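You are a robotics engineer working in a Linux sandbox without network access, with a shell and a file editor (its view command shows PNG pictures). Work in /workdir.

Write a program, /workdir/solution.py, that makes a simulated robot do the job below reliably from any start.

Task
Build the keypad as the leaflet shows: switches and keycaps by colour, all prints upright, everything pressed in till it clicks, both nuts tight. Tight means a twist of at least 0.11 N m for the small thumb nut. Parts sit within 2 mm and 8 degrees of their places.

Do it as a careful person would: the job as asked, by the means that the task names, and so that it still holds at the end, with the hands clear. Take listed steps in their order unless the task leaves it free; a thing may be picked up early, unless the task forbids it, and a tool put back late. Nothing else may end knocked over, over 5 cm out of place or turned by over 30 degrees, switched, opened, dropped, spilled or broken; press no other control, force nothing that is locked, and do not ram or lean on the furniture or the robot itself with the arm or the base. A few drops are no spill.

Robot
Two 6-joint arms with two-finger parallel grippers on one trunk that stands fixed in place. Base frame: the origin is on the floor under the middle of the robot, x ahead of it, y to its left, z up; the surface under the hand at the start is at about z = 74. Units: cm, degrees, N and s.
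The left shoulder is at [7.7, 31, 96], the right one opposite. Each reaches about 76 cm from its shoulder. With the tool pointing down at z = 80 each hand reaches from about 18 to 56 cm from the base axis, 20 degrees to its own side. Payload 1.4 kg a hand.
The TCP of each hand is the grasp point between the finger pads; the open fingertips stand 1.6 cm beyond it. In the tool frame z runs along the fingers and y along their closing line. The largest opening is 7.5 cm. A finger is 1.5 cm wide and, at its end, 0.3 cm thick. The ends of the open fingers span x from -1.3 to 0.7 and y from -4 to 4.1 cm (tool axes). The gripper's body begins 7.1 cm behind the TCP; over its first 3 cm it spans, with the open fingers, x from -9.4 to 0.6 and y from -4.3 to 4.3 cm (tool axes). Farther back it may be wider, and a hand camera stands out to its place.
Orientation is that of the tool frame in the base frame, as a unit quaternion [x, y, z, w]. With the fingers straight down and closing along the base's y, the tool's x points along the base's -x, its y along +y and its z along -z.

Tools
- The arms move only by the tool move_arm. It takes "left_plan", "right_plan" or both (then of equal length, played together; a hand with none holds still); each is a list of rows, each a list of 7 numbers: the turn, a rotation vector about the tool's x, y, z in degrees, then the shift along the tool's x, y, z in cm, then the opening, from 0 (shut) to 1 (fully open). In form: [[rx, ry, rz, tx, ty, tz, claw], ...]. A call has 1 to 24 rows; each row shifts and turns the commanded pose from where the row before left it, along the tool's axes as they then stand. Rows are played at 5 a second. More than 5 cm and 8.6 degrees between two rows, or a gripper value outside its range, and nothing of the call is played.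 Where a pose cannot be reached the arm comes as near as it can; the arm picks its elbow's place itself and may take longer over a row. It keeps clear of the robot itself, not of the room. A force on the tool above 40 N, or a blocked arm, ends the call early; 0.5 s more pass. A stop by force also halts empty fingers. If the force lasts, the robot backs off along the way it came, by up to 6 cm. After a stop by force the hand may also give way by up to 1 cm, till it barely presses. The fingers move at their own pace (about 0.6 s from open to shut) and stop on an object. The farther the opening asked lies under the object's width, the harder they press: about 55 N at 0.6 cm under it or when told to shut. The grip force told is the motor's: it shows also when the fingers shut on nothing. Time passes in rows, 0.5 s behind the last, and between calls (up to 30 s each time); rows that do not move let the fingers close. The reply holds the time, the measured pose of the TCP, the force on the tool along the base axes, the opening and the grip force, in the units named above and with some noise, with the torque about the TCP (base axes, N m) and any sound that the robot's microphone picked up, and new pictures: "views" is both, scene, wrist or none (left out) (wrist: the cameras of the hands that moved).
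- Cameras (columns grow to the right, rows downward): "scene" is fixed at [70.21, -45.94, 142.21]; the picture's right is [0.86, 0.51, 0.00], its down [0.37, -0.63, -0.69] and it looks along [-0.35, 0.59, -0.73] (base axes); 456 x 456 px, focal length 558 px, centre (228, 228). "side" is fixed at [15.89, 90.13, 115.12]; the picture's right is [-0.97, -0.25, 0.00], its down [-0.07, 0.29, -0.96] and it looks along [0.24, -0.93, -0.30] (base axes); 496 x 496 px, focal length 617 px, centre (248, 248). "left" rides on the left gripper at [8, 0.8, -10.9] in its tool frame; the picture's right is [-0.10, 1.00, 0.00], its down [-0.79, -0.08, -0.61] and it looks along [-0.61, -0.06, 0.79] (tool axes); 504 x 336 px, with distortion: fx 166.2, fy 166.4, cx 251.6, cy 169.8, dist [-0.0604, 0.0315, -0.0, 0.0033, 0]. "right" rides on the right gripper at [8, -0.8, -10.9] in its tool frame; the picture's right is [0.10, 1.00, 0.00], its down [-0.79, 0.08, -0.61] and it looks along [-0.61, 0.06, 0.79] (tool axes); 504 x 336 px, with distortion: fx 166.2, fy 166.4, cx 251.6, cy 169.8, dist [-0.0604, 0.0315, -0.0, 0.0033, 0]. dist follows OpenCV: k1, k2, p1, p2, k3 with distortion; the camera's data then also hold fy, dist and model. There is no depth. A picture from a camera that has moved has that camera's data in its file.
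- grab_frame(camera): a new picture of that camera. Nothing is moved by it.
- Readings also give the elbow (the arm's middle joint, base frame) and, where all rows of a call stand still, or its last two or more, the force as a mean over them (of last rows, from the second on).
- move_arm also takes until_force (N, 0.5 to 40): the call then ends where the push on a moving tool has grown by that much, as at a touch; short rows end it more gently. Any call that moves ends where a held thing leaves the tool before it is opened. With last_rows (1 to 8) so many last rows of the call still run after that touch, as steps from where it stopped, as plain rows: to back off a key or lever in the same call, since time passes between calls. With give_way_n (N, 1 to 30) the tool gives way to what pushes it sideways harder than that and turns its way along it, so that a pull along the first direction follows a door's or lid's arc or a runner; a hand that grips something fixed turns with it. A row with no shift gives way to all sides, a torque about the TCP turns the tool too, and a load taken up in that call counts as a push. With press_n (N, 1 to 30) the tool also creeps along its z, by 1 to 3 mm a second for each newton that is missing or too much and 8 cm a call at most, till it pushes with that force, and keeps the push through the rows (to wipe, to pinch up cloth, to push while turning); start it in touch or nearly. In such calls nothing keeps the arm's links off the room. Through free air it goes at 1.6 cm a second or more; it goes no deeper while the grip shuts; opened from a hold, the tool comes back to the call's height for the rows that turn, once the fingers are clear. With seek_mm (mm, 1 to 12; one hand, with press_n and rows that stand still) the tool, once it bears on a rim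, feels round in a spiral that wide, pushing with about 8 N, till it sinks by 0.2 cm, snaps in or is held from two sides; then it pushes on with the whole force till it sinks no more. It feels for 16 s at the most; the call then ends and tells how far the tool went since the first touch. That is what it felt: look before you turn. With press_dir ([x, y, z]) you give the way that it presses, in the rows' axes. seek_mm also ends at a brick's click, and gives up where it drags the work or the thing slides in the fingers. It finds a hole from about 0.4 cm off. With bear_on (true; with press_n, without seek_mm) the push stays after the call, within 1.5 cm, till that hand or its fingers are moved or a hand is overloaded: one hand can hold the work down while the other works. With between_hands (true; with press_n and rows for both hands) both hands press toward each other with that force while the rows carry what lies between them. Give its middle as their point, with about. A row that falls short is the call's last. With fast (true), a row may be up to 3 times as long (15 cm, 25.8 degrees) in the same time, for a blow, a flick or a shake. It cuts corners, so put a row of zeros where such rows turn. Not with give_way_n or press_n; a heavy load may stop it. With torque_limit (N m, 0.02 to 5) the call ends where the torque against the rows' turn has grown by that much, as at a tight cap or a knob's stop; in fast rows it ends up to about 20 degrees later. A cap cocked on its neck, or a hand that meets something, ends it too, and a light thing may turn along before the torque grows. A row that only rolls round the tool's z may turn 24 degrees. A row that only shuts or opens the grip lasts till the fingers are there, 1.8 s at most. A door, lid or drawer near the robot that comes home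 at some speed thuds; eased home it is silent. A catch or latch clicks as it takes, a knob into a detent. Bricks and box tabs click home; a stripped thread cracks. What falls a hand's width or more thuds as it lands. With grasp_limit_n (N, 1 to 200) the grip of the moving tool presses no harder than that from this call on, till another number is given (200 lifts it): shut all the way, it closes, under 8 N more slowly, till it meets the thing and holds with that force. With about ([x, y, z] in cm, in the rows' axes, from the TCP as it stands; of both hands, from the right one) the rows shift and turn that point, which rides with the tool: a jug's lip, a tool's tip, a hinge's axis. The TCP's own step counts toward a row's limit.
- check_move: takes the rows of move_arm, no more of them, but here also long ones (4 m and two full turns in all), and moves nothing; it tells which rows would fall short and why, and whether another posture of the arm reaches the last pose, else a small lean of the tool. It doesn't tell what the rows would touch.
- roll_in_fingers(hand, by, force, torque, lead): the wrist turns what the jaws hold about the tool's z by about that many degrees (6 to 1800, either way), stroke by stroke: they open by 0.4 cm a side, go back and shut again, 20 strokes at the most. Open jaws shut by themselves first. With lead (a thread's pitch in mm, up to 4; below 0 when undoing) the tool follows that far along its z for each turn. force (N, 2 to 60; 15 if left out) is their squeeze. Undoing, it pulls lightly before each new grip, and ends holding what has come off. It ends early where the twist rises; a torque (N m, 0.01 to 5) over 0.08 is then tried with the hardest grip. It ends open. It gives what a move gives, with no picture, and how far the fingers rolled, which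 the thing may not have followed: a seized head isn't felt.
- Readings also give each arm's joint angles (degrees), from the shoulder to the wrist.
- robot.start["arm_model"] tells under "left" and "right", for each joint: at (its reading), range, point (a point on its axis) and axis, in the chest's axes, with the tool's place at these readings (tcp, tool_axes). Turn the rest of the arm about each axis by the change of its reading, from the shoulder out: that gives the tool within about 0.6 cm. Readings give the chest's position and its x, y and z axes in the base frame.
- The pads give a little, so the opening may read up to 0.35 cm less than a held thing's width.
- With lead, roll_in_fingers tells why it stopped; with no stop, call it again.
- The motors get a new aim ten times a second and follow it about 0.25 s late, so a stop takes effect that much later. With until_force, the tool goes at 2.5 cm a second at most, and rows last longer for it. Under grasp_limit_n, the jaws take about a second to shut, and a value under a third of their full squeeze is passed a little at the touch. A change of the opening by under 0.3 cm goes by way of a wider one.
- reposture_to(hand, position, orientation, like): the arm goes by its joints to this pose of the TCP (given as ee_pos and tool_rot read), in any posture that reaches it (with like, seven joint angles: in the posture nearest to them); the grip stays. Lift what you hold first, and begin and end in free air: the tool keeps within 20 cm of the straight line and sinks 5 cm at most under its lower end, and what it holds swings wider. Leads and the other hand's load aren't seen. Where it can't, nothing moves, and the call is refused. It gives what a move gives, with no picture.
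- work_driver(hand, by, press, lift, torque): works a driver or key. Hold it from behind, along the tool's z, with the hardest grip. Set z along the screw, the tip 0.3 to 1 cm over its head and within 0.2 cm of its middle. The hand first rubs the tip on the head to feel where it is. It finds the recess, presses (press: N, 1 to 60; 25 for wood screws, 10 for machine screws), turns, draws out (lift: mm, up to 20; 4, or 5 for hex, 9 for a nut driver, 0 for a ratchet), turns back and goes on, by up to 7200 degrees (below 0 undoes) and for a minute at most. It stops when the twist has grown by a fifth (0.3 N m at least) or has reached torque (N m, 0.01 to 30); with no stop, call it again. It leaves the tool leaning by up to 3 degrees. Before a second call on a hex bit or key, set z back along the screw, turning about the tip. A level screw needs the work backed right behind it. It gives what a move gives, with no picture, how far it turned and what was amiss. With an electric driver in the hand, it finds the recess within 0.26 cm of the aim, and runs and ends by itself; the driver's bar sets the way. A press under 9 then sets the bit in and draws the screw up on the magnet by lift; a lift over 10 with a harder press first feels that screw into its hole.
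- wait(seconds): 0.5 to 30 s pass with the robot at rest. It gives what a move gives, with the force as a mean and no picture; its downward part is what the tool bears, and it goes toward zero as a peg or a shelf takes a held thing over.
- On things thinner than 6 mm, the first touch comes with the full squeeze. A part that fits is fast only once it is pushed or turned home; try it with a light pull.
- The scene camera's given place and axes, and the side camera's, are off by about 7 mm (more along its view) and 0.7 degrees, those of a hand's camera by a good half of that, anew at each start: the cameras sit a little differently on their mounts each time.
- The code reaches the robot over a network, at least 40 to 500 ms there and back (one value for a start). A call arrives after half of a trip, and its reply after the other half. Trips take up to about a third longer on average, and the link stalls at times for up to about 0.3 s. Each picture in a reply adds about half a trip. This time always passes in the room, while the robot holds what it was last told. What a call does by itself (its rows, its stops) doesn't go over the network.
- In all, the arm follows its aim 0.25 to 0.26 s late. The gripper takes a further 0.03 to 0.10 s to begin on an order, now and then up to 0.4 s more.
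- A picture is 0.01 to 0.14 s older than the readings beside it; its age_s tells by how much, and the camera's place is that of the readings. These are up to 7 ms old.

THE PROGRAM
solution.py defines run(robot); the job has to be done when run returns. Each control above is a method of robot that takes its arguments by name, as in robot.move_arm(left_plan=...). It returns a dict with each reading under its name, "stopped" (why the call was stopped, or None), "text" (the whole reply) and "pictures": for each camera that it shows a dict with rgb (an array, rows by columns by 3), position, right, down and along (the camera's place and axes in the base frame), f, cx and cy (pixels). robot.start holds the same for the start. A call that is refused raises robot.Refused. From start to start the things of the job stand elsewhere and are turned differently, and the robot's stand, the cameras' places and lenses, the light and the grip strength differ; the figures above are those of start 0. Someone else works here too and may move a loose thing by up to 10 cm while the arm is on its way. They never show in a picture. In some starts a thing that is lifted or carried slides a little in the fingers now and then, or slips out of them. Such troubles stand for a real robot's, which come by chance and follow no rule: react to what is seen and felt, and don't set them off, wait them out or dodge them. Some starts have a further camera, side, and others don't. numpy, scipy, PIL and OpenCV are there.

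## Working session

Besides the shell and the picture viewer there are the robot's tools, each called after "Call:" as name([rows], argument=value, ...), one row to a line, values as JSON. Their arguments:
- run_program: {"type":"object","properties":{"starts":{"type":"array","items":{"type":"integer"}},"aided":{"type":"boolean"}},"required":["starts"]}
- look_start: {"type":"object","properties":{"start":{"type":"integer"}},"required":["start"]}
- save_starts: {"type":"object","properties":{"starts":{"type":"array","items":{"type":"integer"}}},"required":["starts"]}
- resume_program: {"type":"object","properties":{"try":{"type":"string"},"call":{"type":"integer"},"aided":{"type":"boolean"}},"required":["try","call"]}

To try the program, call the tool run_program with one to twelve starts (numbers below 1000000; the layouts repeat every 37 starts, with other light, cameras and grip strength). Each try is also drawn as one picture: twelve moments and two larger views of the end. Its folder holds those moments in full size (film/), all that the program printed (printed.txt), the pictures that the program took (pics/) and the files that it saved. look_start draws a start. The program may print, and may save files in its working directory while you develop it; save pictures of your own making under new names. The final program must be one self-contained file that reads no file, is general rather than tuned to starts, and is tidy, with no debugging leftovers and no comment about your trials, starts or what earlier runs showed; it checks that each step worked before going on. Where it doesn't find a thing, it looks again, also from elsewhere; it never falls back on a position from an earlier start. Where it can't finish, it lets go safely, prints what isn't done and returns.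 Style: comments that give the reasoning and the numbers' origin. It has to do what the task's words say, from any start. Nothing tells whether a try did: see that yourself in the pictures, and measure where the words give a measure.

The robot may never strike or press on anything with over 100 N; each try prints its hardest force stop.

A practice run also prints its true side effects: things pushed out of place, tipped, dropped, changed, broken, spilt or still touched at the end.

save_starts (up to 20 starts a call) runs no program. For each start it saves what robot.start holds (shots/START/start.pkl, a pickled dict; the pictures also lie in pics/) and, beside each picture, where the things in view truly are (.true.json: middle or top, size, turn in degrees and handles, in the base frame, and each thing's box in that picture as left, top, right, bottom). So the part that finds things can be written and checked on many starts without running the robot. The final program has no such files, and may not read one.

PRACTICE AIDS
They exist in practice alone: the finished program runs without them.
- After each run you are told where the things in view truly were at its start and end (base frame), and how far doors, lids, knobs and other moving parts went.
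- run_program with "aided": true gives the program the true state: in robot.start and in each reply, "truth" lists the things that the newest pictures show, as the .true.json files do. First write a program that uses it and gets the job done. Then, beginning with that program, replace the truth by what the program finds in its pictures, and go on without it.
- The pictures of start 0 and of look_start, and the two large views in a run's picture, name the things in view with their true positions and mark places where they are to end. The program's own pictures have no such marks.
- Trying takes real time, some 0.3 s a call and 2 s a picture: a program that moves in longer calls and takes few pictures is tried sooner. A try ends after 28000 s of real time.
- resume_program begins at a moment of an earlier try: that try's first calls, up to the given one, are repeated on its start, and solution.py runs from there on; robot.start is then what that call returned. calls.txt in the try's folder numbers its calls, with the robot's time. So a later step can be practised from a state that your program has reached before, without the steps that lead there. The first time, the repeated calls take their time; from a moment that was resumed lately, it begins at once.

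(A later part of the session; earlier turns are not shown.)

```bash
cd /workdir; cat src/g_plan.py src/h_bench.py
```

```text
# ---------------------------------------------------------------- choosing a grasp

# Where the jaws take a part. x, y, tips: the place of the fingertips in its frame, high enough to clear
# the plate. length, width: what the jaws span along its x and y. step: degrees between the ways
# they may close on it. side: how far they are tipped about its x.
Handle = namedtuple('Handle', 'tips length width step x y side', defaults=(0, 0, 0))
# symmetry: the least turn that makes no difference. rim, seat: the height of its foot above the table
# when it just misses its place, and when it is in. play: by how much it may be off and still go in.
Spec = namedtuple('Spec', 'handle symmetry rim seat play')
SPECS = {'board': Spec(Handle(-0.17, 16.8, 5.6, 180), 360, 3.25, 1.77, 0.10),
         'plate': Spec(Handle(0.0, 16.8, 5.6, 180), 360, 3.25, 2.0, 0.10),
         'nut': Spec(Handle(0.25, 1.6, 1.6, 30), 30, 3.32, 2.9, 0.06),
         'display': Spec(Handle(0.75, 3.9, 1.85, 90), 360, 2.42, 1.97, 0.07),
         'controller': Spec(Handle(0.75, 3.4, 1.75, 90), 360, 2.42, 1.97, 0.06),
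         'switch': Spec(Handle(0.6, 1.55, 1.55, 90), 90, 2.42, 1.97, 0.09),
         'cap': Spec(Handle(0.2, 1.8, 1.8, 90), 360, 3.29, 3.1, 0.08),       # its key gives way under a tap
         'knob': Spec(Handle(0.6, 1.95, 1.95, 30), 30, 3.93, 2.9, 0.10)}
LEANS = (0, 8, -8, 16, -16, 24, -24, 32, -32, 39)       # at more than that the hand meets the table
HOVER = 2.5             # the hand looks from so far above a grasp
SPARE = 1.4             # and opens so much wider than the part


def handles(kind):
    """A small part is held by its middle, a long one also off it. Where that is out of reach, the board
    can be lifted by a shaft and the plate with the jaws tipped, which is good for carrying only."""
    middle = SPECS[kind].handle
    if kind == 'board':
        return [middle._replace(x=x) for x in (0, -4, 4)] + [Handle(0.85, 0.6, 0.6, 30, x, y) for x, y in SHAFTS]
    if kind == 'plate':
        return [middle._replace(x=x, side=side) for x in (0, -4, 4) for side in (0, -8, 8, -16, 16)]
    return [middle]


def hand_points(opening):
    """Points on the fingers, the gripper's body (from the task) and the camera, in tool axes."""
    outline = np.vstack([np.linspace(a, b, 4, endpoint=False) for a, b in zip(FINGER, FINGER[1:])])
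    outline = np.vstack([outline, outline[outline[:, 0] < 0] + [0, 0.25, 0], outline * [1, 0, 1]])
    body = [(x, y, -7.1) for x in np.linspace(-9.4, 0.6, 8) for y in np.linspace(-4.3, 4.3, 7)]
    camera = [(x, y, -9.0) for x in (4, 6, 8, 10) for y in (-2.5, 0, 2.5)]
    return np.vstack([finger(outline, opening, -1), finger(outline, opening, 1), body, camera])


def gap(points, shape):
    """The least distance from the points to a shape's bodies (a lower bound; below 0 inside)."""
    return min(((points @ normals.T - offsets).max(1).min() for normals, offsets, _ in shape.bodies), default=9.0)


class Grasp:
    """A way to hold a part by a handle: the jaws are turned by `heading` about the part's upright,
    and lean by `lean` about their closing line. `tool` is their pose in the part's frame."""

    def __init__(self, arm, handle, heading, lean):
        self.arm, self.handle, self.heading, self.lean = arm, handle, heading, lean
        self.key, self.rough = (arm, handle, lean, heading), bool(handle.y or handle.side)
        self.width = handle.width if heading % 180 == 0 else handle.length
        self.opening = min(FULL_OPENING, self.width + SPARE)
        R = about_x(handle.side) @ about_z(heading) @ about_y(-lean) @ DOWN
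        # The tip's middle is at tool x = 0.15; a lean brings one of its corners, 0.55 off, down.
        # With the jaws tipped, the higher finger still has to reach the part's foot.
        height = handle.tips + abs(np.sin(np.radians([lean, handle.side]))) @ [0.55, -self.width / 2]
        self.tool = Pose([handle.x, handle.y, height] - R @ [0.15, 0, TIP], R)

    def shortfall(self, pose):
        """By how much the table keeps the fingers off their place, with the part at a pose."""
        return max(0, TABLE - (pose * self.tool)(hand_points(self.width))[:, 2].min())

    def at(self, pose):
        return (pose * self.tool).raised(self.shortfall(pose))

    def blind(self, pose):
        """Does the robot's body hide the part from the hand's camera?"""
        tool = pose * self.tool
        return SLAB.hides(tool.p[None], tool.raised(HOVER)(self.arm.mount.p))[0]


class Planner:
    """Weighs the ways to carry one part to its place, by a cost in which 1 is a slight drawback."""

    def __init__(self, bench, thing):
        self.bench, self.terrain, self.thing = bench, bench.terrain, thing
        self.others = [other for other in bench.world.things if other is not thing]
        self.spec, self.long = SPECS[thing.kind], thing.kind in LONG_PARTS
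        self.verdicts, self.neighbours = {}, {}

    def around(self, pose):
        """The shape of the other things near a pose."""
        if pose not in self.neighbours:
            self.neighbours[pose] = joined(t.shape.hiding().at(t.pose) for t in self.others
                                           if norm(t.pose.p - pose.p) < 8 + 9 * self.long + 9 * (t.kind in LONG_PARTS))
        return self.neighbours[pose]

    def strain(self, grasp, pose, spare=SPARE):
        """How awkward a grasp is with the part at a pose and the jaws that much wider than it."""
        tool = grasp.at(pose)
        points = tool(hand_points(grasp.width + spare))
        bound, likely = self.terrain.depths(points[points[:, 2] > TABLE + 0.05])
        if likely.max() > 2:
            return np.inf
        read, joints = grasp.arm.solve(tool.raised(HOVER))
        if joints is None or abs(joints[5]) > 112 or joints[2] < 20:
            return np.inf
        body = body_room(read.raised(-HOVER))
        if body < -0.3:
            return np.inf
        # Each term: how far something falls below what is comfortable, in units of a slight drawback.
        lacks = [(60 - joints[2]) / 20, (abs(joints[5]) - 85) / 25, (1.0 - body) / 0.4, grasp.shortfall(pose) / 0.07,
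                 (0.15 - gap(points, self.around(pose))) / 0.1, (likely.max() - 1) / 0.4, (min(bound.max(), 5) - 1) / 2.5]
        return np.sum(np.maximum(lacks, 0) ** 2) + 25 * np.mean(bound > 0) + 3 * grasp.blind(pose)

    def allowed(self, grasp, pose):
        key = grasp, pose
        if key not in self.verdicts:
            tool = grasp.at(pose)
            self.verdicts[key] = grasp.arm.solve(tool)[0] and self.bench.allows(grasp.arm, tool.raised(HOVER), tool)
        return self.verdicts[key]

    def options(self, pose, placing):
        """(cost, grasp) of all that reaches the part at a pose, the cheapest first. A lean costs, above all
        in placing, as it flattens the camera's view and lets the wrist give way."""
        found = []
        for arm, handle, lean in product(self.bench.arms, handles(self.thing.kind), LEANS):
            for heading in range(0, 360, handle.step):
                grasp = Grasp(arm, handle, heading, lean)
                if norm((pose(grasp.tool.p) - arm.shoulder)[:2]) < 56 + lean / 3 and not (placing and grasp.rough):
                    cost = self.strain(grasp, pose, 0.6 if placing else SPARE) + abs(handle.x) / 5 + abs(handle.side) / 8 \
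                        + (1 if placing else 0.3) * ((lean / 20) ** 2 + abs(lean) / 40)
                    found.append((cost + 2 * self.thing.failures.count(grasp.key), grasp))
        return sorted((option for option in found if option[0] < np.inf), key=lambda option: option[0])

    def spots(self, *arms):
        """(cost, pose) of places to set the part down, handy for these arms. There is seldom room
        for a long part on the table, but it can lie across the keypad, above all the small ones."""
        places = self.terrain.points[::4, ::4, 0].reshape(-1, 3).astype(float)
        cost = sum(((np.hypot(*(places - arm.shoulder)[:, :2].T) - 38) / 6) ** 2 for arm in arms) \
            + (np.maximum(0, 32 - places[:, 0]) / 4) ** 2 + (np.maximum(0, abs(places[:, 1]) - 22) / 4) ** 2
        size = np.array([self.spec.handle.length, self.spec.handle.width, 0]) / 2
        outline = size * [(x, y, 0) for x in np.linspace(-1, 1, 13) for y in (-1, 0, 1)]
        found, free = [], self.terrain.free(self.others)
        for yaw in range(0, 360, 30):
            room = free[self.terrain.cells(places[:, None] + outline @ about_z(yaw).T)].min(1)
            total = cost + np.where(room > 0.5, (np.maximum(0, 2.6 - room) / 0.6) ** 2, np.inf)
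            found += [(0.2 * total[k], standing(*places[k, :2], yaw)) for k in np.argsort(total)[:2] if total[k] < np.inf]
        if self.long and self.bench.pad in self.others:
            for yaw in (70, 90, 110, 250, 270, 290):
                pose = self.bench.pad.pose * standing(0, 0, yaw, self.spec.seat - 0.1)
                found.append(((min(0, gap(pose.raised(0.2)(outline), self.around(pose))) / 0.1) ** 2, pose))
        return found

    def spot(self, grasp):
        """Where best to set the part down from a grasp."""
        spots = [(cost + self.strain(grasp, pose), pose) for cost, pose in self.spots(grasp.arm)]
        return next((pose for cost, pose in sorted(spots, key=lambda spot: spot[0])
                     if cost < np.inf and self.allowed(grasp, pose)), None)

    def detours(self, picks, places):
        """Plans in which the part is set down once and taken anew."""
        def best(options, spot):
            return sorted(((cost + self.strain(grasp, spot), grasp) for cost, grasp in options), key=lambda o: o[0])[:2]
        n = 40 if self.long else 5
        return [(cost + s + t, a, b, spot) for cost, spot in self.spots(picks[0][1].arm, places[0][1].arm)
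                for (s, a), (t, b) in product(best(picks[:n], spot), best(places[:n], spot))]

    def plan(self, target):
        """(grasp, pose, final): how to pick the part up, where to put it, and whether that is the target.
        The pose may differ from the target by a turn that the part's symmetry allows."""
        source = self.thing.upright
        picks, places = self.options(source, False), self.options(target, True)
        plans = [(s + t, a, b, None) for s, a in picks for t, b in places
                 if a.key[:3] == b.key[:3] and (a.heading - b.heading) % self.spec.symmetry == 0]
        extra = 5 if self.long else 2.5         # what a detour costs
        if picks and places and min([plan[0] for plan in plans] + [np.inf]) > picks[0][0] + places[0][0] + extra - 1:
            plans += [(cost + extra, *rest) for cost, *rest in self.detours(picks, places)]
        for cost, a, b, spot in sorted(plans, key=lambda plan: plan[0])[:60]:
            if cost < np.inf and self.allowed(a, source) and self.allowed(b, target) \
                    and (not spot or self.allowed(a, spot) and self.allowed(b, spot)):
                say('  plan', self.thing.name, 'cost', float(cost), a.arm.name, a.heading, a.lean, tuple(a.handle)[4:], 'direct' if not spot else ('via', ps(spot), b.arm.name, b.heading, b.lean, b.handle.x))  #D
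                return a, spot or target * Pose(R=about_z(b.heading - a.heading)), not spot
        raise Trouble(f'no hand can bring the {self.thing.name} to its place')


# ---------------------------------------------------------------- moving about and looking

CRUISE = TABLE + 8.7    # with the TCP so high, a held part passes 2 cm over the finished keypad
# Where each hand first looks from: x, y toward its own side, z, roll and lean. The postures differ
# widely, so that the joints' errors can be told apart.
SURVEY = [(30, 26, 91, 0, 0), (44, 23, 90, 70, 0), (46, 12, 87, -80, 0), (41, 3, 87, 0, 0),
          (31, 5, 87, 75, 0), (36, 12, 86, -20, 24), (27, 15, 89, -60, 0)]


class Bench:
    """The two arms at the table, and what they know of it."""

    def __init__(self, robot):
        self.ear = Ear()
        self.arms = [Arm(robot, side, self.ear) for side in ('left', 'right')]
        self.terrain, self.world, self.busy = Terrain(), None, None
        self.pad = Thing('base', Pose(), 'black')       # it takes on the shape of all that is put on it
        self.wanted = [('board', 'green'), ('plate', 'white'), *SMALL_PARTS]    # the parts that lie about
        self.clues, self.covered, self.decoys = [], [], []      # where things were lost, hidden or falsely found

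    def travel(self, arm, goal, opening=None, load=np.zeros((0, 3))):
        """Go up, across and down to a pose. load: the corners of a held part, in tool axes.
        The way across goes by the joints, so it stays within reach."""
        if self.busy not in (None, arm):
            self.park(self.busy)
        self.busy = arm
        arm.rebase()
        if opening:
            arm.claw = opening / FULL_OPENING
        hand = np.vstack([hand_points(FULL_OPENING), load])

        def lift(pose):
            return max(0, min(max(CRUISE - pose.p[2], self.terrain.lift(pose(hand))), TABLE + 17 - pose.p[2]))
        first, last = (arm.reach(arm.leant(pose.raised(lift(pose)))) for pose in (arm.tool, goal))
        pace = np.array([10, 8, 10, 14, 14, 18]) * (0.55 if len(load) else 1)    # degrees a row; gently with a part
        path = np.linspace(first, last, 2 + int(np.max(abs(last - first) / pace)))
        for joints in path[1:-1]:
            told, J = arm.chain.forward(joints)
            joints[1] += lift(arm.corrected(told, joints)[0]) / J[5, 1]

        def out(pose):
            """The robot keeps its hands off its body, but knows nothing of a long part in them."""
            return pose.moved([np.max(SLAB_FRONT + 2 - pose(load)[:, 0], initial=0), 0, 0])
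        across, end = [out(arm.chain.forward(joints)[0]) for joints in path], arm.chain.forward(arm.reach(goal))[0]
        poses = [*between(arm.aim, out(arm.aim), 1), *between(out(arm.aim), across[0], 3.5), *across, across[-1],
                 *between(across[-1], out(end), 2.5), *between(out(end), end, 1)]
        if not arm.follow(poses, fast=True):
            raise Trouble(f'the {arm.name} arm was stopped on its way')

    def park(self, arm):
        self.busy = None
        self.travel(arm, Pose([24, 38 * arm.side, 94], DOWN), FULL_OPENING)
        self.busy = None

    def allows(self, arm, *poses):
        """Can an arm go through these poses, once the other is out of its way?"""
        if arm.allows(*poses):
            return True
        if self.busy in (None, arm):
            return False
        self.park(self.busy)
        return arm.allows(*poses)

    def survey(self):
        """Look over the table with both hands, calibrate them by that, and list what lies there."""
        for arm in self.arms:
            self.park(arm)
        shots = []
        for arm in self.arms:
            for x, y, z, roll, lean in SURVEY:
                p = np.array([x, arm.side * y, z])
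                R = about_z(arm.bearing(p)) @ about_y(-lean) @ about_z(arm.side * roll) @ DOWN
                with suppress(Trouble):
                    self.travel(arm, arm.leant(Pose(p, R)))
                shots.append(arm.shoot())
            own = shots[-len(SURVEY):]
            share = arm.find_mount(own)
            say('mount', arm.name, share)  #D
            arm.table_colour = table_colour(own)
            for shot in own:
                shot.locate()
                shot.mask_gripper()
        # The views of the middle go first, as they share the most spots.
        self.world = calibrate(self.arms, [shots[k + first] for first in (0, 7) for k in (3, 4, 5, 2, 1, 6, 0)])
        self.adopt(shots)
        self.update(shots)
        for thing in self.world.things:
            thing.sure &= thing.kind in LONG_PARTS or not self.terrain.crowded(thing.pose.p)

    def sight(self, shot, thing, reach, load):
        """The fit of a known thing in a picture, if it shows well there."""
        long = thing.kind in LONG_PARTS
        seen = shot.pose.inv()(thing.pose.p)
        if norm(seen) > 2.8 * (shot.pose.p[2] - TABLE) or not (long or seen[2] > 3 and shot.clear(shot.pixels(seen), 0)):
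            return None
        others = joined(t.shape.hiding().at(t.pose) for t in self.world.things if t is not thing
                        and norm(t.pose.p - thing.pose.p) < 5 + 9 * long + 9 * (t.kind in LONG_PARTS))
        fit = Fit([shot], thing.shape, thing.pose, np.minimum(thing.spread, [0.03, 0.03, 0.1, 0.4, 0.4, 0.2])
                  + [0.003, 0.003, 0, 0, 0, 0.05], reach, others + load + SLAB)
        if long: shot.long[thing.kind] = (round(fit.share, 2), fit.count)  #D
        return fit if fit.share > 0.45 and (fit.count > 40 if long else fit.in_view > 0.5) else None

    def update(self, shots, load=NOTHING):
        """Bring the map up to date with new pictures. Tells which things they show."""
        for shot in shots: shot.long = {}  #D
        for reach in (6, 2):
            fits = [(shot, thing, self.sight(shot, thing, reach, load)) for shot in shots for thing in self.world.things]
            fits = [(shot, thing, fit) for shot, thing, fit in fits if fit]
            self.world.adjust([Sighting(shot, thing, fit.pose, fit.info, fit.pull) for shot, thing, fit in fits],
                              keep=reach == 2)
        for shot, thing, fit in fits:
            if fit.in_view > 0.9:
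                vote(shot, thing, thing.turns())
        for shot in shots:
            self.terrain.carve(shot, self.world.things)
            keep(self, shot, fits)  #D
        return [thing for _, thing, _ in fits]

    def look(self, arm, thing=None, load=NOTHING):
        """Take a picture, above all of one thing. Returns it, and whether that thing is where it was."""
        shot = arm.shoot()
        for other in self.world.things:
            # Anything may have been nudged; the thing in question is to follow this picture alone.
            self.world.loosen(other, np.minimum(other.spread, [0.01, 0.01, 0.02, 0.15, 0.15, 0.05])
                              * (other.spread > 0.01) * (1 if other is thing else 0.1))
        shown = self.update([shot], load)
        arm.slip = shot.slip
        return shot, thing in shown

    def view(self, place, roll=0, height=CRUISE, thing=None):
        """Look at a place from above, with the nearer hand if it can."""
        for arm in sorted(self.arms, key=lambda arm: norm(place[:2] - arm.shoulder[:2])):
            outward = about_z(arm.bearing(np.r_[place[:2], 0]))
            p = arm.shoulder + outward[:, 0] * np.clip(norm(place[:2] - arm.shoulder[:2]) - 4, 27, 54)
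            pose = Pose([max(p[0], 28), p[1], height], outward @ about_z(roll) @ DOWN)
            with suppress(Trouble):
                pose = arm.leant(pose.raised(min(8, self.terrain.lift(pose(hand_points(FULL_OPENING))))))
                if self.allows(arm, pose):
                    self.travel(arm, pose, FULL_OPENING)
                    break
        return self.look(self.busy or self.arms[0], thing)

    def missing(self):
        missing = list(self.wanted)
        for thing in self.world.things:
            if thing is not self.pad:
                missing.remove((thing.kind, thing.colour))
        return missing

    def adopt(self, shots):
        """Add to the map what some new pictures show of the things that are missing."""
        long = [Thing(kind, Pose(), colour) for kind, colour in self.missing()[::-1] if kind in LONG_PARTS]
        for thing in long + [self.pad] * (self.pad not in self.world.things):
            pose = find_long(shots, thing, [t.pose for t in self.world.things if t.kind in LONG_PARTS
                                            and (t is not self.pad or len(shots) > 3)])
            say('  adopt', thing.name, pose and ps(pose))  #D
            if pose:
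                thing.pose = pose if thing is not self.pad else standing(*pose.p[:2], pose.yaw)
                thing.sure = True
                self.world.add(thing)
        small = [part for part in self.missing() if part[0] not in LONG_PARTS]
        for score, thing in find_small(shots, small, self.world.things) if small else ():
            decoy = any(name == thing.name and norm(p - thing.pose.p) < 1.5 for name, p in self.decoys)
            if score > (0.75 if decoy else 0.4) and (thing.kind, thing.colour) in self.missing():
                thing.sure = score > 0.8 and not (len(shots) < 3 and self.terrain.crowded(thing.pose.p))
                self.world.add(thing)
                if len(shots) < 14 or score < 0.8: say('  adopt', thing.name, ps(thing.pose), float(score))  #D
        if len(shots) == 14: say('  missing', self.missing())  #D

    def confirm(self, thing, shot, shown):
        """Is the thing what and where it was taken to be? If not, the map is put right by this picture."""
        if shown and thing.kind not in LONG_PARTS:
            score, found = identify([shot], thing.pose.p)
            say('  identify', thing.name, '->', found and found.name, float(score), 'votes', thing.votes)  #D
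            shown = score > 0.35 and (found.name == thing.name or score < 0.6)
        if not shown:
            say('  NOT THERE', thing.name, ps(thing.pose), shot.long)  #D
            self.world.drop(thing)
            self.clues.insert(0, thing.pose.p)
            self.decoys.append((thing.name, thing.pose.p))
            self.adopt([shot])
        thing.sure = shown or thing.sure and thing in self.world.things
        return thing in self.world.things and shown

    def search(self, place, turn=0):
        self.adopt([self.view(place, turn + roll, CRUISE + 3)[0] for roll in (-35, 35)])

    def find(self, kind, colour, near):
        """A thing of this kind, the nearest to a point. If none is known, look where things were last
        seen, then over the whole table, and once more from other sides."""
        grid = [np.array([self.terrain.edge + x, y * side]) for side, ys in ((1, (8, 26)), (-1, (26, 8)))
                for y in ys for x in (10, 28, 42)[::1 if y == 8 else -1]]
        for place, turn in [*product(self.clues[:2] + self.covered, [0]), *product(grid, [0]), *product(grid, [50]), (None, 0)]:
            for _ in range(4):
                known = [t for t in self.world.things if t.kind == kind and (t is self.pad or t.colour == colour)]
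                thing = min(known, key=lambda t: norm(t.pose.p - near) + 50 * (not t.sure), default=None)
                if thing and (thing.sure or self.confirm(thing, *self.view(thing.pose.p, thing=thing))):
                    return thing
            if place is not None:
                say('  search', kind, colour, place, turn)  #D
                self.search(place, turn)
        raise NotFound(f'the {colour} {kind} is nowhere to be seen')
```

```bash
cd /workdir; cat src/a_geom.py src/c_parts.py src/b_shapes.py
```

```text
import copy
import re
from collections import namedtuple
from contextlib import suppress
from itertools import groupby, product

import cv2
import numpy as np
from scipy import fft, ndimage
from scipy.linalg import block_diag
from scipy.spatial.transform import Rotation

TABLE = 74.0            # height of the table top, from the task
UP = np.array([0.0, 0.0, 1.0])


class Trouble(Exception):
    """A step did not work out."""


class NotFound(Exception):
    """A part is nowhere on the table."""


# ---------------------------------------------------------------- poses

def turn(vector):
    """Rotation matrix of a rotation vector (radians)."""
    return cv2.Rodrigues(np.asarray(vector, float))[0]


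def turn_vector(R):
    return Rotation.from_matrix(R).as_rotvec()


def about_x(degrees):
    return turn([np.radians(degrees), 0, 0])


def about_y(degrees):
    return turn([0, np.radians(degrees), 0])


def about_z(degrees):
    return turn([0, 0, np.radians(degrees)])


def wrap(degrees, period=360.0):
    return (degrees + period / 2) % period - period / 2


def norm(v):
    return float(np.linalg.norm(v))


def unit(v):
    return v / np.linalg.norm(v, axis=-1, keepdims=True)


class Pose:
    """A rigid motion: `a * b` chains two, `a(points)` moves points."""

    def __init__(self, p=(0, 0, 0), R=np.eye(3)):
        self.p, self.R = np.array(p, float), np.array(R, float)

    def __mul__(self, other):
        return Pose(self(other.p), self.R @ other.R)

    def __call__(self, points):
        return np.asarray(points, float) @ self.R.T + self.p

    def inv(self):
        return Pose(-self.p @ self.R, self.R.T)

    def moved(self, shift):
        return Pose(self.p + shift, self.R)

    def raised(self, height):
        return self.moved(height * UP)

    def nudged(self, step):
        """Turned about its own origin by step[:3], then shifted by step[3:] (outer axes)."""
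        return Pose(self.p + step[3:], turn(step[:3]) @ self.R)

    def minus(self, other):
        """The step that nudges `other` to this pose."""
        return np.r_[turn_vector(self.R @ other.R.T), self.p - other.p]

    @property
    def yaw(self):
        return float(np.degrees(np.arctan2(self.R[1, 0], self.R[0, 0])))

    @property
    def tilt(self):
        return float(np.degrees(np.arccos(np.clip(self.R[2, 2], -1, 1))))


def between(a, b, pace):
    """Poses on the straight way from a to b, at most `pace` cm apart, without a itself."""
    step = b.minus(a)
    n = max(1, int(np.ceil(norm(step[3:]) / pace)))
    return [a.nudged(step * (k + 1) / n) for k in range(n)]


def standing(x, y, yaw=0.0, z=TABLE):
    return Pose([x, y, z], about_z(yaw))


# ---------------------------------------------------------------- the keypad and its parts
# Sizes in cm, measured in close pictures. A part's frame is in the middle of its foot, with x along
# the row of keys (blue to white) and y toward the knobs, as it sits in the finished keypad.

LENGTH, WIDTH = 16.8, 5.6
KEY_COLOURS = ('blue', 'green', 'yellow', 'orange', 'red', 'white')     # left to right in the leaflet
KEYS = [(1.905 * (i - 2.5), -1.5) for i in range(6)]
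STUDS = [(-7.4, -1.5), (7.4, -1.5)]
SHAFTS = [(-6.0, 1.5), (6.0, 1.5)]
WINDOWS = {'display': (-2.2, 1.5), 'controller': (2.3, 1.5)}


def joined(shapes):
    return sum(shapes, NOTHING)


def box(x, y, low, high, w, h, edges='outline'):
    return solid(rectangle(x, y, low, w, h), rectangle(x, y, high, w, h), edges=edges)


def post(x, y, low, high, r, n=20, edges='outline'):
    return solid(circle(x, y, low, r, n), circle(x, y, high, r, n), edges=edges)


def square(z, side):
    return rectangle(0, 0, z, side, side)


SHAPES = {
    'base': joined([box(0, 0, 0.17, 1.65, 17.72, 5.57),
                    *[box(x, 0, 1.65, 2.2, 0.34, 5.57) for x in (-8.72, 8.72)],
                    *[post(x, y, 1.85, 3.2, 0.18, 12) for x, y in STUDS]]),
    'board': joined([box(0, 0, 0, 0.14, LENGTH, WIDTH),
                     *[mark(circle(x, y, 0.14, 0.215, 8)) for x, y in STUDS + KEYS],
                     *[box(x, y, 0.14, 0.68, 1.2, 1.2, 'top') + post(x, y, 0.68, 2.1, 0.3, 8, 'none') for x, y in SHAFTS]]),
    'plate': joined([box(0, 0, 0, 0.4, LENGTH, WIDTH, 'none'), mark(rectangle(0, 0, 0.4, LENGTH, WIDTH)),
                     *[mark(rectangle(x, y, 0.4, 1.4, 1.4)) for x, y in KEYS],
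                     *[mark(rectangle(x, y, 0.4, 1.28, 1.28)) for x, y in SHAFTS],
                     *[mark(circle(x, y, 0.4, 0.21, 8)) for x, y in STUDS],
                     mark(rectangle(*WINDOWS['display'], 0.4, 3.0, 1.0)),
                     mark(rectangle(*WINDOWS['controller'], 0.4, 3.06, 1.79))]),
    'nut': post(0, 0, 0.1, 1.02, 0.79) + mark(circle(0, 0, 1.08, 0.22, 8)),
    'display': box(0, 0, 0, 0.6, 2.91, 0.87) + box(0, 0, 0.6, 1.22, 3.92, 1.83),
    'controller': box(0, 0, 0, 1.13, 3.0, 1.7) + box(0, 0, 1.13, 1.23, 3.35, 1.72)
    + box(1.33, 0, 1.23, 1.47, 0.66, 0.83, 'top'),
    'switch': joined([solid(square(0, 1.25), square(0.45, 1.38)), solid(square(0.45, 1.54), square(1.12, 1.33), edges='top'),
                      mark(square(1.12, 0.69)), box(0, 0, 1.12, 1.5, 0.4, 0.4, 'none')]),
    'cap': solid(square(0, 1.79), square(0.9, 1.55), square(1.07, 1.44)),
    'knob': post(0, 0, 0, 1.33, 0.965) + mark(circle(0, 0, 1.48, 0.79)),
}
LONG_PARTS = ('base', 'board', 'plate')

# Colours as multiples of the table's.
PAINT = {'blue': (0.45, 0.61, 0.95), 'green': (0.52, 0.84, 0.53), 'yellow': (1.36, 1.09, 0.42),
         'orange': (1.29, 0.73, 0.41), 'red': (1.12, 0.47, 0.44), 'white': (1.44, 1.33, 1.25),
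         'brass': (1.07, 0.83, 0.42), 'black': (0.26, 0.24, 0.25), 'navy': (0.33, 0.33, 0.38),
         'purple': (0.61, 0.39, 0.66), 'steel': (1.05, 0.98, 0.95)}


def mirrored(*half):
    """An outline that is symmetric about the x axis, from its upper half."""
    return np.array([*half, *[(x, -y) for x, y in half[::-1]]])


FORWARD = mirrored((-0.42, 0.31), (0.0, 0.02), (0.0, 0.31), (0.46, 0.0))
PRINTS = {'blue': (-FORWARD, 'white'),
          'green': (mirrored((-0.28, 0.39), (0.38, 0.0)), 'white'),
          'yellow': (FORWARD, 'black'),
          'orange': (mirrored((-0.35, 0.27), (0.02, 0.27), (0.02, 0.4), (0.45, 0.0))[:, ::-1], 'black'),
          'red': (mirrored((-0.38, 0.17), (-0.05, 0.17), (0.36, 0.44)), 'white'),
          'white': (mirrored((-0.42, 0.13), (0.0, 0.13), (0.0, 0.35), (0.42, 0.0))[:, ::-1], 'black')}


def face(kind, colour):
    """A small part's top: its height, the half sizes of its inner part, and the patches on it."""
    if kind == 'cap':
        return 1.06, (0.56, 0.56), [PRINTS[colour]]
    if kind == 'switch':
        return 1.12, (0.56, 0.56), [(square(0, 0.69), 'black'), (square(0, 0.36), colour)]
    if kind == 'nut':
        return 1.07, (0.48, 0.48), [(circle(0, 0, 0, 0.22), 'black')]
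    if kind == 'knob':
        return 1.47, (0.72, 0.72), [(circle(0, 0, 0, 1.1), 'steel'), (circle(0, 0, 0, 0.79), 'black')]
    if kind == 'display':
        return 1.22, (1.6, 0.68), [(rectangle(0, -0.47, 0, 3.0, 0.2), 'steel')]
    return 1.3, (1.56, 0.6), [(rectangle(0.2, 0, 0, 0.7, 0.7), 'black'), (rectangle(1.33, 0, 0, 0.66, 0.83), 'white')]


SMALL_PARTS = [('nut', 'brass'), ('nut', 'brass'), ('display', 'navy'), ('controller', 'purple'),
               *[(kind, colour) for kind in ('switch', 'cap') for colour in KEY_COLOURS],
               ('knob', 'black'), ('knob', 'black')]


# ---------------------------------------------------------------- shapes

EDGE_STEP = 0.2         # cm between edge samples: two to three pixels in a near picture


def rectangle(x, y, z, w, h):
    return np.array([[x + i * w / 2, y + j * h / 2, z] for i, j in ((-1, -1), (1, -1), (1, 1), (-1, 1))])


def circle(x, y, z, r, n=20):
    a = np.arange(n) * 2 * np.pi / n
    return np.c_[x + r * np.cos(a), y + r * np.sin(a), np.full(n, z)]


def edge_samples(a, b, normal1, normal2, outline_only):
    """Rows of (point, direction, the two faces' normals, flag) along one edge.
    Long edges keep clear of their corners, which blur rounds off."""
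    length = norm(b - a)
    n = max(1, int(length / (EDGE_STEP * (2 if length > 5 else 1))) - 1)
    places = np.linspace(EDGE_STEP, length - EDGE_STEP, n) / length if n > 1 else [0.5]
    return [np.r_[a + s * (b - a), (b - a) / length, normal1, normal2, outline_only] for s in places]


def solid(*rings, edges='outline'):
    """A convex body through level rings of corners, from the bottom up. edges: 'outline'
    (its silhouette shows), 'top' (the top's rim shows too) or 'none' (it only hides things)."""
    n = len(rings[0])
    sides = [unit(np.cross(np.roll(lo, -1, 0) - lo, hi - lo)) for lo, hi in zip(rings, rings[1:])]
    faces = [np.tile(-UP, (n, 1)), *sides, np.tile(UP, (n, 1))]
    normals = np.vstack([-UP, UP, *sides])
    offsets = np.sum(normals * np.vstack([rings[0][0], rings[-1][0], *rings[:-1]]), 1)
    samples = []
    for k, ring in enumerate(rings if edges != 'none' else ()):
        last = k == len(rings) - 1
        for i in range(n):
            samples += edge_samples(ring[i], ring[(i + 1) % n], faces[k][i], faces[k + 1][i],
                                    not (last and edges == 'top'))
            if not last and norm(rings[k + 1][i] - ring[i]) > 2 * EDGE_STEP:
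                samples += edge_samples(ring[i], rings[k + 1][i], sides[k][i - 1], sides[k][i], True)
    return Shape(samples, [(normals, offsets, np.vstack(rings))])


def mark(ring):
    """The border of a hole or a print on a level face."""
    return Shape([s for a, b in zip(ring, np.roll(ring, -1, 0)) for s in edge_samples(a, b, UP, UP, False)], [])


class Shape:
    """What a thing shows in a picture: samples along its edges, and convex bodies that hide them."""

    def __init__(self, samples, bodies):
        self.samples, self.bodies = np.array(samples, float).reshape(-1, 13), bodies

    def __add__(self, other):
        return Shape(np.vstack([self.samples, other.samples]), self.bodies + other.bodies)

    def at(self, pose):
        s = self.samples
        moved = np.c_[pose(s[:, :3]), (s[:, 3:12].reshape(-1, 3) @ pose.R.T).reshape(-1, 9), s[:, 12]]
        return Shape(moved, [(n @ pose.R.T, d + n @ pose.R.T @ pose.p, pose(c)) for n, d, c in self.bodies])

    def hiding(self):
        return Shape([], self.bodies)

    def corners(self):
        return np.vstack([c for _, _, c in self.bodies])

    def hides(self, points, eye, skin=0.02):
        """Which lines from the points to the eye pass through a body (shrunk by skin)?"""
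        hidden = np.zeros(len(points), bool)
        for normals, offsets, _ in self.bodies:
            room = offsets - skin - points @ normals.T
            pace = (eye - points) @ normals.T
            at = room / np.where(abs(pace) < 1e-9, 1e-9, pace)
            hidden |= np.where(pace < 0, at, 0).max(1, initial=0) < np.where(pace >= 0, at, 1).min(1, initial=1)
        return hidden

    def seen_from(self, eye):
        s = self.samples
        to_eye = eye - s[:, :3]
        front1, front2 = np.sum(to_eye * s[:, 6:9], 1) > 0, np.sum(to_eye * s[:, 9:12], 1) > 0
        s = s[(front1 != front2) | (front1 & (s[:, 12] == 0))]
        return s[~self.hides(s[:, :3], eye)]


NOTHING = Shape([], [])
```

```bash
cd /workdir; tail -30 runs/026_start19/log.txt | cut -c1-220; echo; grep -n "plan\|TROUBLE\|GAVE" runs/026_start19/log.txt | cut -c1-200; tail -20 runs/026_start19/texts.txt | cut -c1-400
```

```text
mount left 1.00
mount right 1.00
  adopt plate [34.04 -18.81 75.50 yaw -3.6 tilt 1.7]
  adopt board [26.24 12.82 75.14 yaw -96.1 tilt 18.2]
  adopt base [47.86 -3.07 74.17 yaw 81.4 tilt 0.6]
  missing [('cap', 'green'), ('cap', 'white')]
PART board [26.60 12.77 75.09 yaw -96.0 tilt 19.7] votes [0.] [n 33 t 60 real 108 cpu 13 loose 0]
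  plan board cost 15.91 left 0 24 (-4, 0, 0) ('via', '[48.12 -2.80 75.71 yaw -8.9 tilt 0.2]', 'right', 0, 8, -4)
  lowered 0 [-0.04 -0.01 -0.06] [ 0.02 -0.02 -0.05]
  grip 0.00 table off [ 0.12 -0.09  0.36] F [0.3 0.2 0.6]
  TROUBLE the jaws did not close on the board as they should [n 47 t 97 real 179 cpu 23 loose 0]
  NOT THERE board [26.60 12.80 75.04 yaw -96.0 tilt 20.2] {'plate': (0.55, 31), 'board': (0.25, 52), 'base': (0.0, 0)}
  adopt board [25.09 12.62 74.14 yaw -97.9 tilt 1.5]
PART board [25.09 12.62 74.14 yaw -97.9 tilt 1.5] votes [0.] [n 51 t 102 real 187 cpu 25 loose 0]
  TROUBLE no hand can bring the board to its place [n 51 t 102 real 188 cpu 26 loose 0]
PART board [25.09 12.62 74.14 yaw -97.9 tilt 1.5] votes [0.] [n 51 t 102 real 188 cpu 26 loose 0]
  TROUBLE no hand can bring the board to its place [n 51 t 102 real 189 cpu 27 loose 0]
PART board [25.09 12.62 74.14 yaw -97.9 tilt 1.5] votes [0.] [n 51 t 102 real 189 cpu 27 loose 0]
  TROUBLE no hand can bring the board to its place [n 51 t 102 real 190 cpu 27 loose 0]
PART board [25.09 12.62 74.14 yaw -97.9 tilt 1.5] votes [0.] [n 51 t 102 real 190 cpu 27 loose 0]
  TROUBLE no hand can bring the board to its place [n 51 t 102 real 191 cpu 29 loose 0]
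PART board [25.09 12.62 74.14 yaw -97.9 tilt 1.5] votes [0.] [n 51 t 102 real 191 cpu 29 loose 0]
  TROUBLE no hand can bring the board to its place [n 51 t 102 real 192 cpu 29 loose 0]
PART board [25.09 12.62 74.14 yaw -97.9 tilt 1.5] votes [0.] [n 51 t 102 real 192 cpu 29 loose 0]
  TROUBLE no hand can bring the board to its place [n 51 t 102 real 193 cpu 30 loose 0]
PART board [25.09 12.62 74.14 yaw -97.9 tilt 1.5] votes [0.] [n 51 t 102 real 193 cpu 30 loose 0]
  TROUBLE no hand can bring the board to its place [n 51 t 102 real 194 cpu 31 loose 0]
GAVE UP board green the green board would not go in: no hand can bring the board to its place

8:  plan board cost 15.91 left 0 24 (-4, 0, 0) ('via', '[48.12 -2.80 75.71 yaw -8.9 tilt 0.2]', 'right', 0, 8, -4)
11:  TROUBLE the jaws did not close on the board as they should [n 47 t 97 real 179 cpu 23 loose 0]
15:  TROUBLE no hand can bring the board to its place [n 51 t 102 real 188 cpu 26 loose 0]
17:  TROUBLE no hand can bring the board to its place [n 51 t 102 real 189 cpu 27 loose 0]
19:  TROUBLE no hand can bring the board to its place [n 51 t 102 real 190 cpu 27 loose 0]
21:  TROUBLE no hand can bring the board to its place [n 51 t 102 real 191 cpu 29 loose 0]
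23:  TROUBLE no hand can bring the board to its place [n 51 t 102 real 192 cpu 29 loose 0]
25:  TROUBLE no hand can bring the board to its place [n 51 t 102 real 193 cpu 30 loose 0]
27:  TROUBLE no hand can bring the board to its place [n 51 t 102 real 194 cpu 31 loose 0]
28:GAVE UP board green the green board would not go in: no hand can bring the board to its placetail: cannot open 'runs/026_start19/texts.txt' for reading: No such file or directory
```

```bash
cd /workdir; cat src/f_world.py src/fb_terrain.py; cat tools/ed.py; cat tools/rep.py
```

```text
# ---------------------------------------------------------------- what is where

UPRIGHT = np.array([0.002, 0.002, 1.0, 3.0, 3.0, 0.01])     # spread of a thing that stands on the table
ROUND = UPRIGHT * [1, 1, 0.001, 1, 1, 1]                    # of one whose turn does not show
ANYHOW = np.array([0.3, 0.3, 1.0, 3.0, 3.0, 1.5])           # and of one that may lie on something
SLIP = np.r_[np.full(3, 0.003), np.full(3, 0.07)]           # what the arm's model leaves unexplained


class Thing:
    """A part, the keypad, or a mere spot of colour. `first` is its pose before the newest sightings."""

    def __init__(self, kind, pose, colour=None, spread=None):
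        self.kind, self.colour, self.shape = kind, colour, SHAPES.get(kind)
        self.name = f'{colour} {kind}' if kind in ('switch', 'cap') else kind
        self.spread = np.array(spread) if spread else {'board': ANYHOW, 'plate': ANYHOW, 'nut': ROUND, 'knob': ROUND}.get(kind, UPRIGHT)
        self.pose = self.first = pose
        self.votes = np.zeros(len(self.turns()))    # what the pictures say for each of its turns
        self.sure, self.failures = False, []        # seen from near; the grasps that went wrong

    def turns(self):
        """The poses that differ from its own by the print alone."""
        step = {'cap': 90, 'display': 180, 'controller': 180}.get(self.kind, 360)
        return [self.pose * Pose(R=about_z(yaw)) for yaw in range(0, 360, step)]

    @property
    def upright(self):
        return self.turns()[np.argmax(self.votes)]


def lever(offset):
    """Carries a nudge about one point over to a point that far from it."""
    x, y, z = offset
    A = np.eye(6)
    A[3:, :3] = [[0, z, -y], [-z, 0, x], [y, -x, 0]]
    return A


def both(R):
    return np.kron(np.eye(2), R)


class Sighting:
    """A thing's pose as one picture tells it, kept in the camera's axes. info and pull are the
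    curvature and the slope of the picture's evidence at that pose."""

    def __init__(self, shot, thing, pose, info, pull=np.zeros(6)):
        self.shot, self.thing, self.pose = shot, thing, shot.pose.inv() * pose
        B = both(shot.pose.R)
        info, pull = B.T @ info @ B, B.T @ pull
        # A thing that is a little bigger than thought looks like one that is a little nearer.
        ray = np.r_[0, 0, 0, self.pose.p]
        share = info @ ray / (ray @ info @ ray + (0.002 if thing.kind in LONG_PARTS else 0.03) ** -2)
        self.info, self.pull = info - np.outer(share, info @ ray), pull - share * (ray @ pull)


class Map:
    """The arms' errors and the things' poses, estimated together (an iterated Kalman filter).
    The things are the marks by which the arms are calibrated, better with every picture."""

    def __init__(self, arms):
        self.arms, self.things = arms, []
        self.covariance = block_diag(*[block for arm in arms
                                       for block in (np.diag(Arm.SPREAD ** 2), arm.mount_covariance)])
        self.first = {arm: arm.errors.copy() for arm in arms}

    def places(self, shots=()):
        ends = np.cumsum([27] * len(self.arms) + [6] * (len(self.things) + len(shots)))
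        return {key: np.arange(a, b) for key, a, b in zip([*self.arms, *self.things, *shots], [0, *ends], ends)}

    def add(self, thing):
        thing.first = thing.pose
        self.things.append(thing)
        self.covariance = block_diag(self.covariance, np.diag(thing.spread ** 2))

    def drop(self, thing):
        if thing in self.things:
            index = self.places()[thing]
            self.covariance = np.delete(np.delete(self.covariance, index, 0), index, 1)
            self.things.remove(thing)

    def loosen(self, key, spread):
        """Allow that a thing has moved by about so much since it was last seen."""
        index = self.places()[key]
        self.covariance[index, index] += np.square(spread)

    def adjust(self, sightings, rounds=3, keep=False):
        """Move all estimates to agree with the sightings. keep: count these as known from now on."""
        shots = list(dict.fromkeys(s.shot for s in sightings))
        at, known = self.places(shots), len(self.covariance)
        prior = block_diag(np.linalg.inv(self.covariance), *[np.diag(SLIP ** -2)] * len(shots))
        for k in range(rounds):
            H, rates = prior.copy(), {shot: shot.locate() for shot in shots}
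            g = prior @ np.concatenate([self.first[arm] - arm.errors for arm in self.arms]
                                       + [t.first.minus(t.pose) for t in self.things] + [-s.slip for s in shots])
            for s in sightings:
                J = both(s.shot.pose.R.T) @ np.c_[np.eye(6), -lever(s.thing.pose.p - s.shot.pose.p) @ rates[s.shot]]
                miss = s.pose.minus(s.shot.pose.inv() * s.thing.pose)
                misfit = max(0.0, miss @ s.info @ miss + 2 * miss @ s.pull)
                weight = 1 / (1 + misfit / (20 * 4 ** (rounds - 1 - k)))      # false sightings fade out
                index = np.r_[at[s.thing], at[s.shot.arm], at[s.shot]]
                H[np.ix_(index, index)] += weight * J.T @ s.info @ J
                g[index] += weight * J.T @ (s.info @ miss + s.pull)
            step = np.linalg.solve(H, g)
            for arm in self.arms:
                arm.errors += step[at[arm]]
            for thing in self.things:
                thing.pose = thing.pose.nudged(step[at[thing]])
            for shot in shots:
                shot.slip = shot.slip + step[at[shot]]
        for shot in shots:
            shot.locate()
        if keep:
            self.covariance = np.linalg.inv(H)[:known, :known]
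            self.first = {arm: arm.errors.copy() for arm in self.arms}
            for thing in self.things:
                thing.first = thing.pose


# ---------------------------------------------------------------- a first calibration, by spots of colour

def table_colour(shots):
    """The table's colour to one camera: the commonest colour in the middle of the work space."""
    grid = np.array([(x, y, TABLE) for x in np.arange(30, 56, 0.7) for y in np.arange(-18, 22, 0.7)])
    colours = np.log(5 + np.vstack([sample(cv2.blur(shot.rgb, (3, 3)), pixels[None])[0][shot.clear(pixels, 3)]
                                    for shot in shots for pixels in [shot.project(grid)]]).clip(0))
    centre = np.median(colours, 0)
    for radius in (0.15, 0.1, 0.07):
        off = colours - centre
        centre = np.median(colours[np.linalg.norm(off - 0.7 * off.mean(1, keepdims=True), axis=1) < radius], 0)
    return np.exp(centre) - 5


def tints(colours):
    """Two numbers for hue and saturation and one for brightness, of colours that were divided
    by the table's. The 0.15 keeps the grain of dark things from counting as colour."""
    r, g, b = np.moveaxis(np.maximum(colours, 0), -1, 0)
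    level = (r + g + b) / 3 + 0.15
    return np.stack([(r - g) / 2 ** 0.5 / level, (r + g - 2 * b) / 6 ** 0.5 / level, np.log(level / 1.15)], -1)


def spots(shot):
    """(pixel, hue) of the small coloured patches that stand alone on the table."""
    tint = tints(cv2.GaussianBlur(shot.colours, (0, 0), 0.8))
    strength = np.hypot(tint[..., 0], tint[..., 1])
    found = []
    for outline in cv2.findContours((strength > 0.2).astype(np.uint8), cv2.RETR_EXTERNAL, cv2.CHAIN_APPROX_NONE)[0]:
        outline = outline[:, 0].astype(float)
        if not 12 < len(outline) < 150 or not shot.clear(outline, 2.5).all():
            continue
        middle = cv2.convexHull(outline.astype(np.float32))
        moments = cv2.moments(middle)
        middle = np.array([moments['m10'], moments['m01']]) / max(moments['m00'], 1e-6)
        sides = cv2.minAreaRect(shot.on_level(outline, SPOT_HEIGHT)[:, :2].astype(np.float32))[1]
        around = sample(tint, (middle + 1.9 * (outline - middle))[None])[0]
        on_table = (np.hypot(around[:, 0], around[:, 1]) < 0.08) & (abs(around[:, 2] + 0.1) < 0.35)
        if 1.2 < min(sides) and max(sides) < 3.6 and on_table.mean() > 0.6 and shot.rays(middle)[0, 2] < -0.55:
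            hue = sample(tint, (middle + 0.6 * (outline - middle))[None])[0, :, :2].mean(0)
            found.append((middle, unit(hue)))
    return found


SPOT_HEIGHT = TABLE + 0.55


def calibrate(arms, shots):
    """Bring the arms' errors down to a few millimetres, by matching spots from picture to picture."""
    world, sightings = Map(arms), []
    seen = {shot: spots(shot) for shot in shots}

    def match(shot, slack):
        shot.locate()
        if not seen[shot]:
            return []
        pixels, hues = map(np.array, zip(*seen[shot]))
        places, marks = shot.on_level(pixels, SPOT_HEIGHT), list(world.things)
        offsets = np.array([m.pose.p for m in marks]).reshape(1, -1, 3) - places[:, None]
        offsets[hues @ np.array([m.colour for m in marks]).reshape(-1, 2).T < 0.95] = 99
        # An arm that is 6 degrees off shifts all spots alike, by up to 3 cm: the pairs vote on that shift.
        shifts = np.vstack([np.zeros(3), offsets[np.linalg.norm(offsets, axis=2) < slack]])
        apart = np.linalg.norm(offsets - shifts[:, None, None], axis=3)
        votes = np.exp(-apart.min(2, initial=9) ** 2).sum(1) - 0.15 * np.linalg.norm(shifts, axis=1)
        found = []
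        for place, hue, distances in zip(places, hues, apart[np.argmax(votes)]):
            if distances.min(initial=9) < 0.6 + 0.2 * slack:
                mark = marks[np.argmin(distances)]
            else:
                mark = Thing('spot', Pose(place + shifts[np.argmax(votes)]), hue, [1, 1, 1, 5, 5, 0.15])
                world.add(mark)
            ray = place - shot.pose.p
            across = (np.eye(3) - np.outer(unit(ray), unit(ray))) / (0.004 * norm(ray)) ** 2
            found.append(Sighting(shot, mark, Pose(place), block_diag(np.zeros((3, 3)), across)))
        return found

    for shot in shots:
        sightings += match(shot, 6.0)
        world.adjust(sightings)
    for mark in list(world.things):
        world.drop(mark)
    sightings = [s for shot in shots for s in match(shot, 1.0)]
    world.adjust(sightings)
    for mark in list(world.things):
        world.drop(mark)
    return world


# ---------------------------------------------------------------- room for the hands

class Terrain:
    """An upper bound on the height of all that stands on the table, known or not.
    A point is free when some picture shows the bare table, or a known thing, behind it."""

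    STEP = 0.4
    LEVELS = TABLE + np.array([0, 0.7, 1.4, 2.2, 3, 4, 5.5, 7, 9, 11])
    TALL = TABLE + 25

    def __init__(self):
        x, y = (np.arange(a, a + n * CELL, self.STEP) for a, n in zip(CORNER, CELLS))
        self.points = np.stack(np.meshgrid(x, y, self.LEVELS, indexing='ij'), -1).astype(np.float32)
        self.votes = np.zeros(self.points.shape[:3], np.float32)
        self.bound = self.likely = self.roof = np.full(self.votes.shape[:2], TABLE + 9)

    def carve(self, shot, things):
        """Let a picture vote. Shaded white passes for the table at times, so it takes a fifth of the
        votes to free a point. What lies behind a known thing gets no vote."""
        tint = tints(cv2.blur(shot.colours, (3, 3)))
        bare = (np.hypot(tint[..., 0], tint[..., 1]) < 0.05) & (abs(tint[..., 2] + 0.15) < 0.3)
        floor = np.where(bare, TABLE, self.TALL).astype(np.float32)     # per pixel: down to where its ray is free
        for corners in sorted((t.pose(c) for t in things for _, _, c in t.shape.bodies), key=lambda c: c[:, 2].max()):
            if shot.pose.inv()(corners)[:, 2].min() > 2:
                outline = cv2.convexHull(np.round(shot.project(corners)).astype(np.int32))
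                cv2.fillConvexPoly(floor, outline, corners[:, 2].max())
                cv2.polylines(floor, [outline], True, corners[:, 2].max(), 3)
        floor = cv2.dilate(floor, np.ones((3, 3)))
        seen = (self.points - shot.pose.p.astype(np.float32)) @ shot.pose.R.astype(np.float32)
        near = (seen[..., 2] > 2) & (np.linalg.norm(seen, axis=3) < 2.6 * (shot.pose.p[2] - self.points[..., 2]))
        u, v = np.clip(np.round(shot.pixels(seen[near])), 0, np.array(floor.shape[::-1]) - 1).astype(int).T
        vote = 4.0 * (floor[v, u] <= self.points[near][:, 2] + 0.01) - (floor[v, u] == self.TALL)
        self.votes[near] += vote * (shot.clearance[v, u] > 4)
        carved = np.where(self.votes > 0, self.LEVELS, self.TALL).min(2)
        # Short of the table's near edge there is only the robot, which keeps clear of itself.
        self.edge = self.points[np.argmax(np.mean(carved == TABLE, 1) > 0.2), 0, 0, 0]
        self.bound = np.where(self.points[..., 0, 0] < self.edge + 1.5, TABLE, carved)
        # Nothing is ever seen behind the leaflet, which leans back: a slope of 58 degrees stands for it.
        inward = self.STEP * ndimage.distance_transform_edt(self.bound > TABLE + 1.5)
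        self.likely = np.minimum(self.bound, TABLE + 2 + 1.6 * inward)
        self.roof = ndimage.maximum_filter(np.maximum(self.likely, np.minimum(self.bound, TABLE + 11)), 13)

    def cells(self, points):
        cells = np.clip(np.round((points[..., :2] - CORNER) / self.STEP), 0, np.array(self.bound.shape) - 1)
        return tuple(np.moveaxis(cells.astype(int), -1, 0))

    def depths(self, points):
        """How far each point lies under the bound, and under the likely height."""
        return self.bound[self.cells(points)] - points[:, 2], self.likely[self.cells(points)] - points[:, 2]

    def free(self, things):
        """How far each cell is from all that is not bare table."""
        taken = ((self.bound > TABLE) | (self.points[..., 0, 0] < self.edge + 2)).astype(np.uint8)
        for thing in things:
            rows, columns = self.cells(thing.pose(thing.shape.corners()))
            cv2.fillConvexPoly(taken, cv2.convexHull(np.c_[columns, rows].astype(np.int32)), 1)
        return self.STEP * ndimage.distance_transform_edt(taken == 0)

    def crowded(self, place):
        """Do tall things stand round a place? Then what looks like a part there may be a bit of them."""
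        return np.mean(self.bound[self.cells(circle(*place, 2.4))] > TABLE + 3.5) > 0.3

    def lift(self, points):
        """How far these points of a hand have to rise to pass over everything, with a margin of 2.5 cm
        to the sides and 1.2 cm below. Nothing but the leaflets is taller than 11 cm."""
        return max(0, np.max(self.roof[self.cells(points)] + 1.2 - points[:, 2]))
def sub(f,a,b):
    f='/workdir/'+f; s=open(f).read(); assert s.count(a)==1,(f,s.count(a),a[:80]); open(f,'w').write(s.replace(a,b))
def cut(f,start,end,b):
    """replace from `start` up to (not including) `end`"""
    f='/workdir/'+f; s=open(f).read(); assert s.count(start)==1,(f,s.count(start),start); i=s.index(start); j=s.index(end,i+1) if end else len(s); open(f,'w').write(s[:i]+b+s[j:])
#!/usr/bin/env python
"""compact report of a batch: python tools/rep.py 022 [starts]"""
import sys,glob,re
run=sys.argv[1]; only=sys.argv[2:]
AB={'board':'Bo','plate':'Pl','nut':'Nu','display':'Di','controller':'Co','knob':'Kn'}
for d in sorted(glob.glob(f'/workdir/runs/{run}_start*'),key=lambda s:int(s.split('start')[1])):
    s=d.split('start')[1]
    if only and s not in only: continue
    try: L=open(d+'/log.txt').read().split('\n')
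    except: print(s,'no log'); continue
    out=[];taps=0;ev='';last=''
    for l in L:
        if '[n ' in l: last=l[l.rindex('[n '):]
        if 'tap aim' in l: taps+=1
        if 'set down' in l: ev+='v'
        if l.startswith('   poke') and out: out[-1]+='p'+('*' if 'snap' in l else '')
        if 'pop' in l: ev+='(pop)'
        if l.startswith('  twist') and out: out[-1]+='+' if 'torque' in l else '-'
        if 'TROUBLE' in l: ev+='!('+' '.join(re.sub(r'\[n .*','',l.split('TROUBLE')[1]).split()[-3:])+')'
        if 'GAVE UP' in l: out.append(ev+'GAVEUP:'+' '.join(l.split()[2:4])); ev='';taps=0
        if '  search' in l: ev+='s'
        if '!!' in l and 'torque grew' not in l: ev+='!!'
        if l.startswith('  IN '):
            w=l.split(); nm=AB.get(w[1]) or w[2][0].upper()+w[1][0]; a=w[2] if w[1] in AB else w[3]
            out.append(f'{nm}{a[0].upper()}{taps}{ev}'); taps=0; ev=''
        if l.startswith('  stopped'): out.append('scr'+l.split()[1]+ev); ev=''
    print(s,' '.join(out),ev,last)
```

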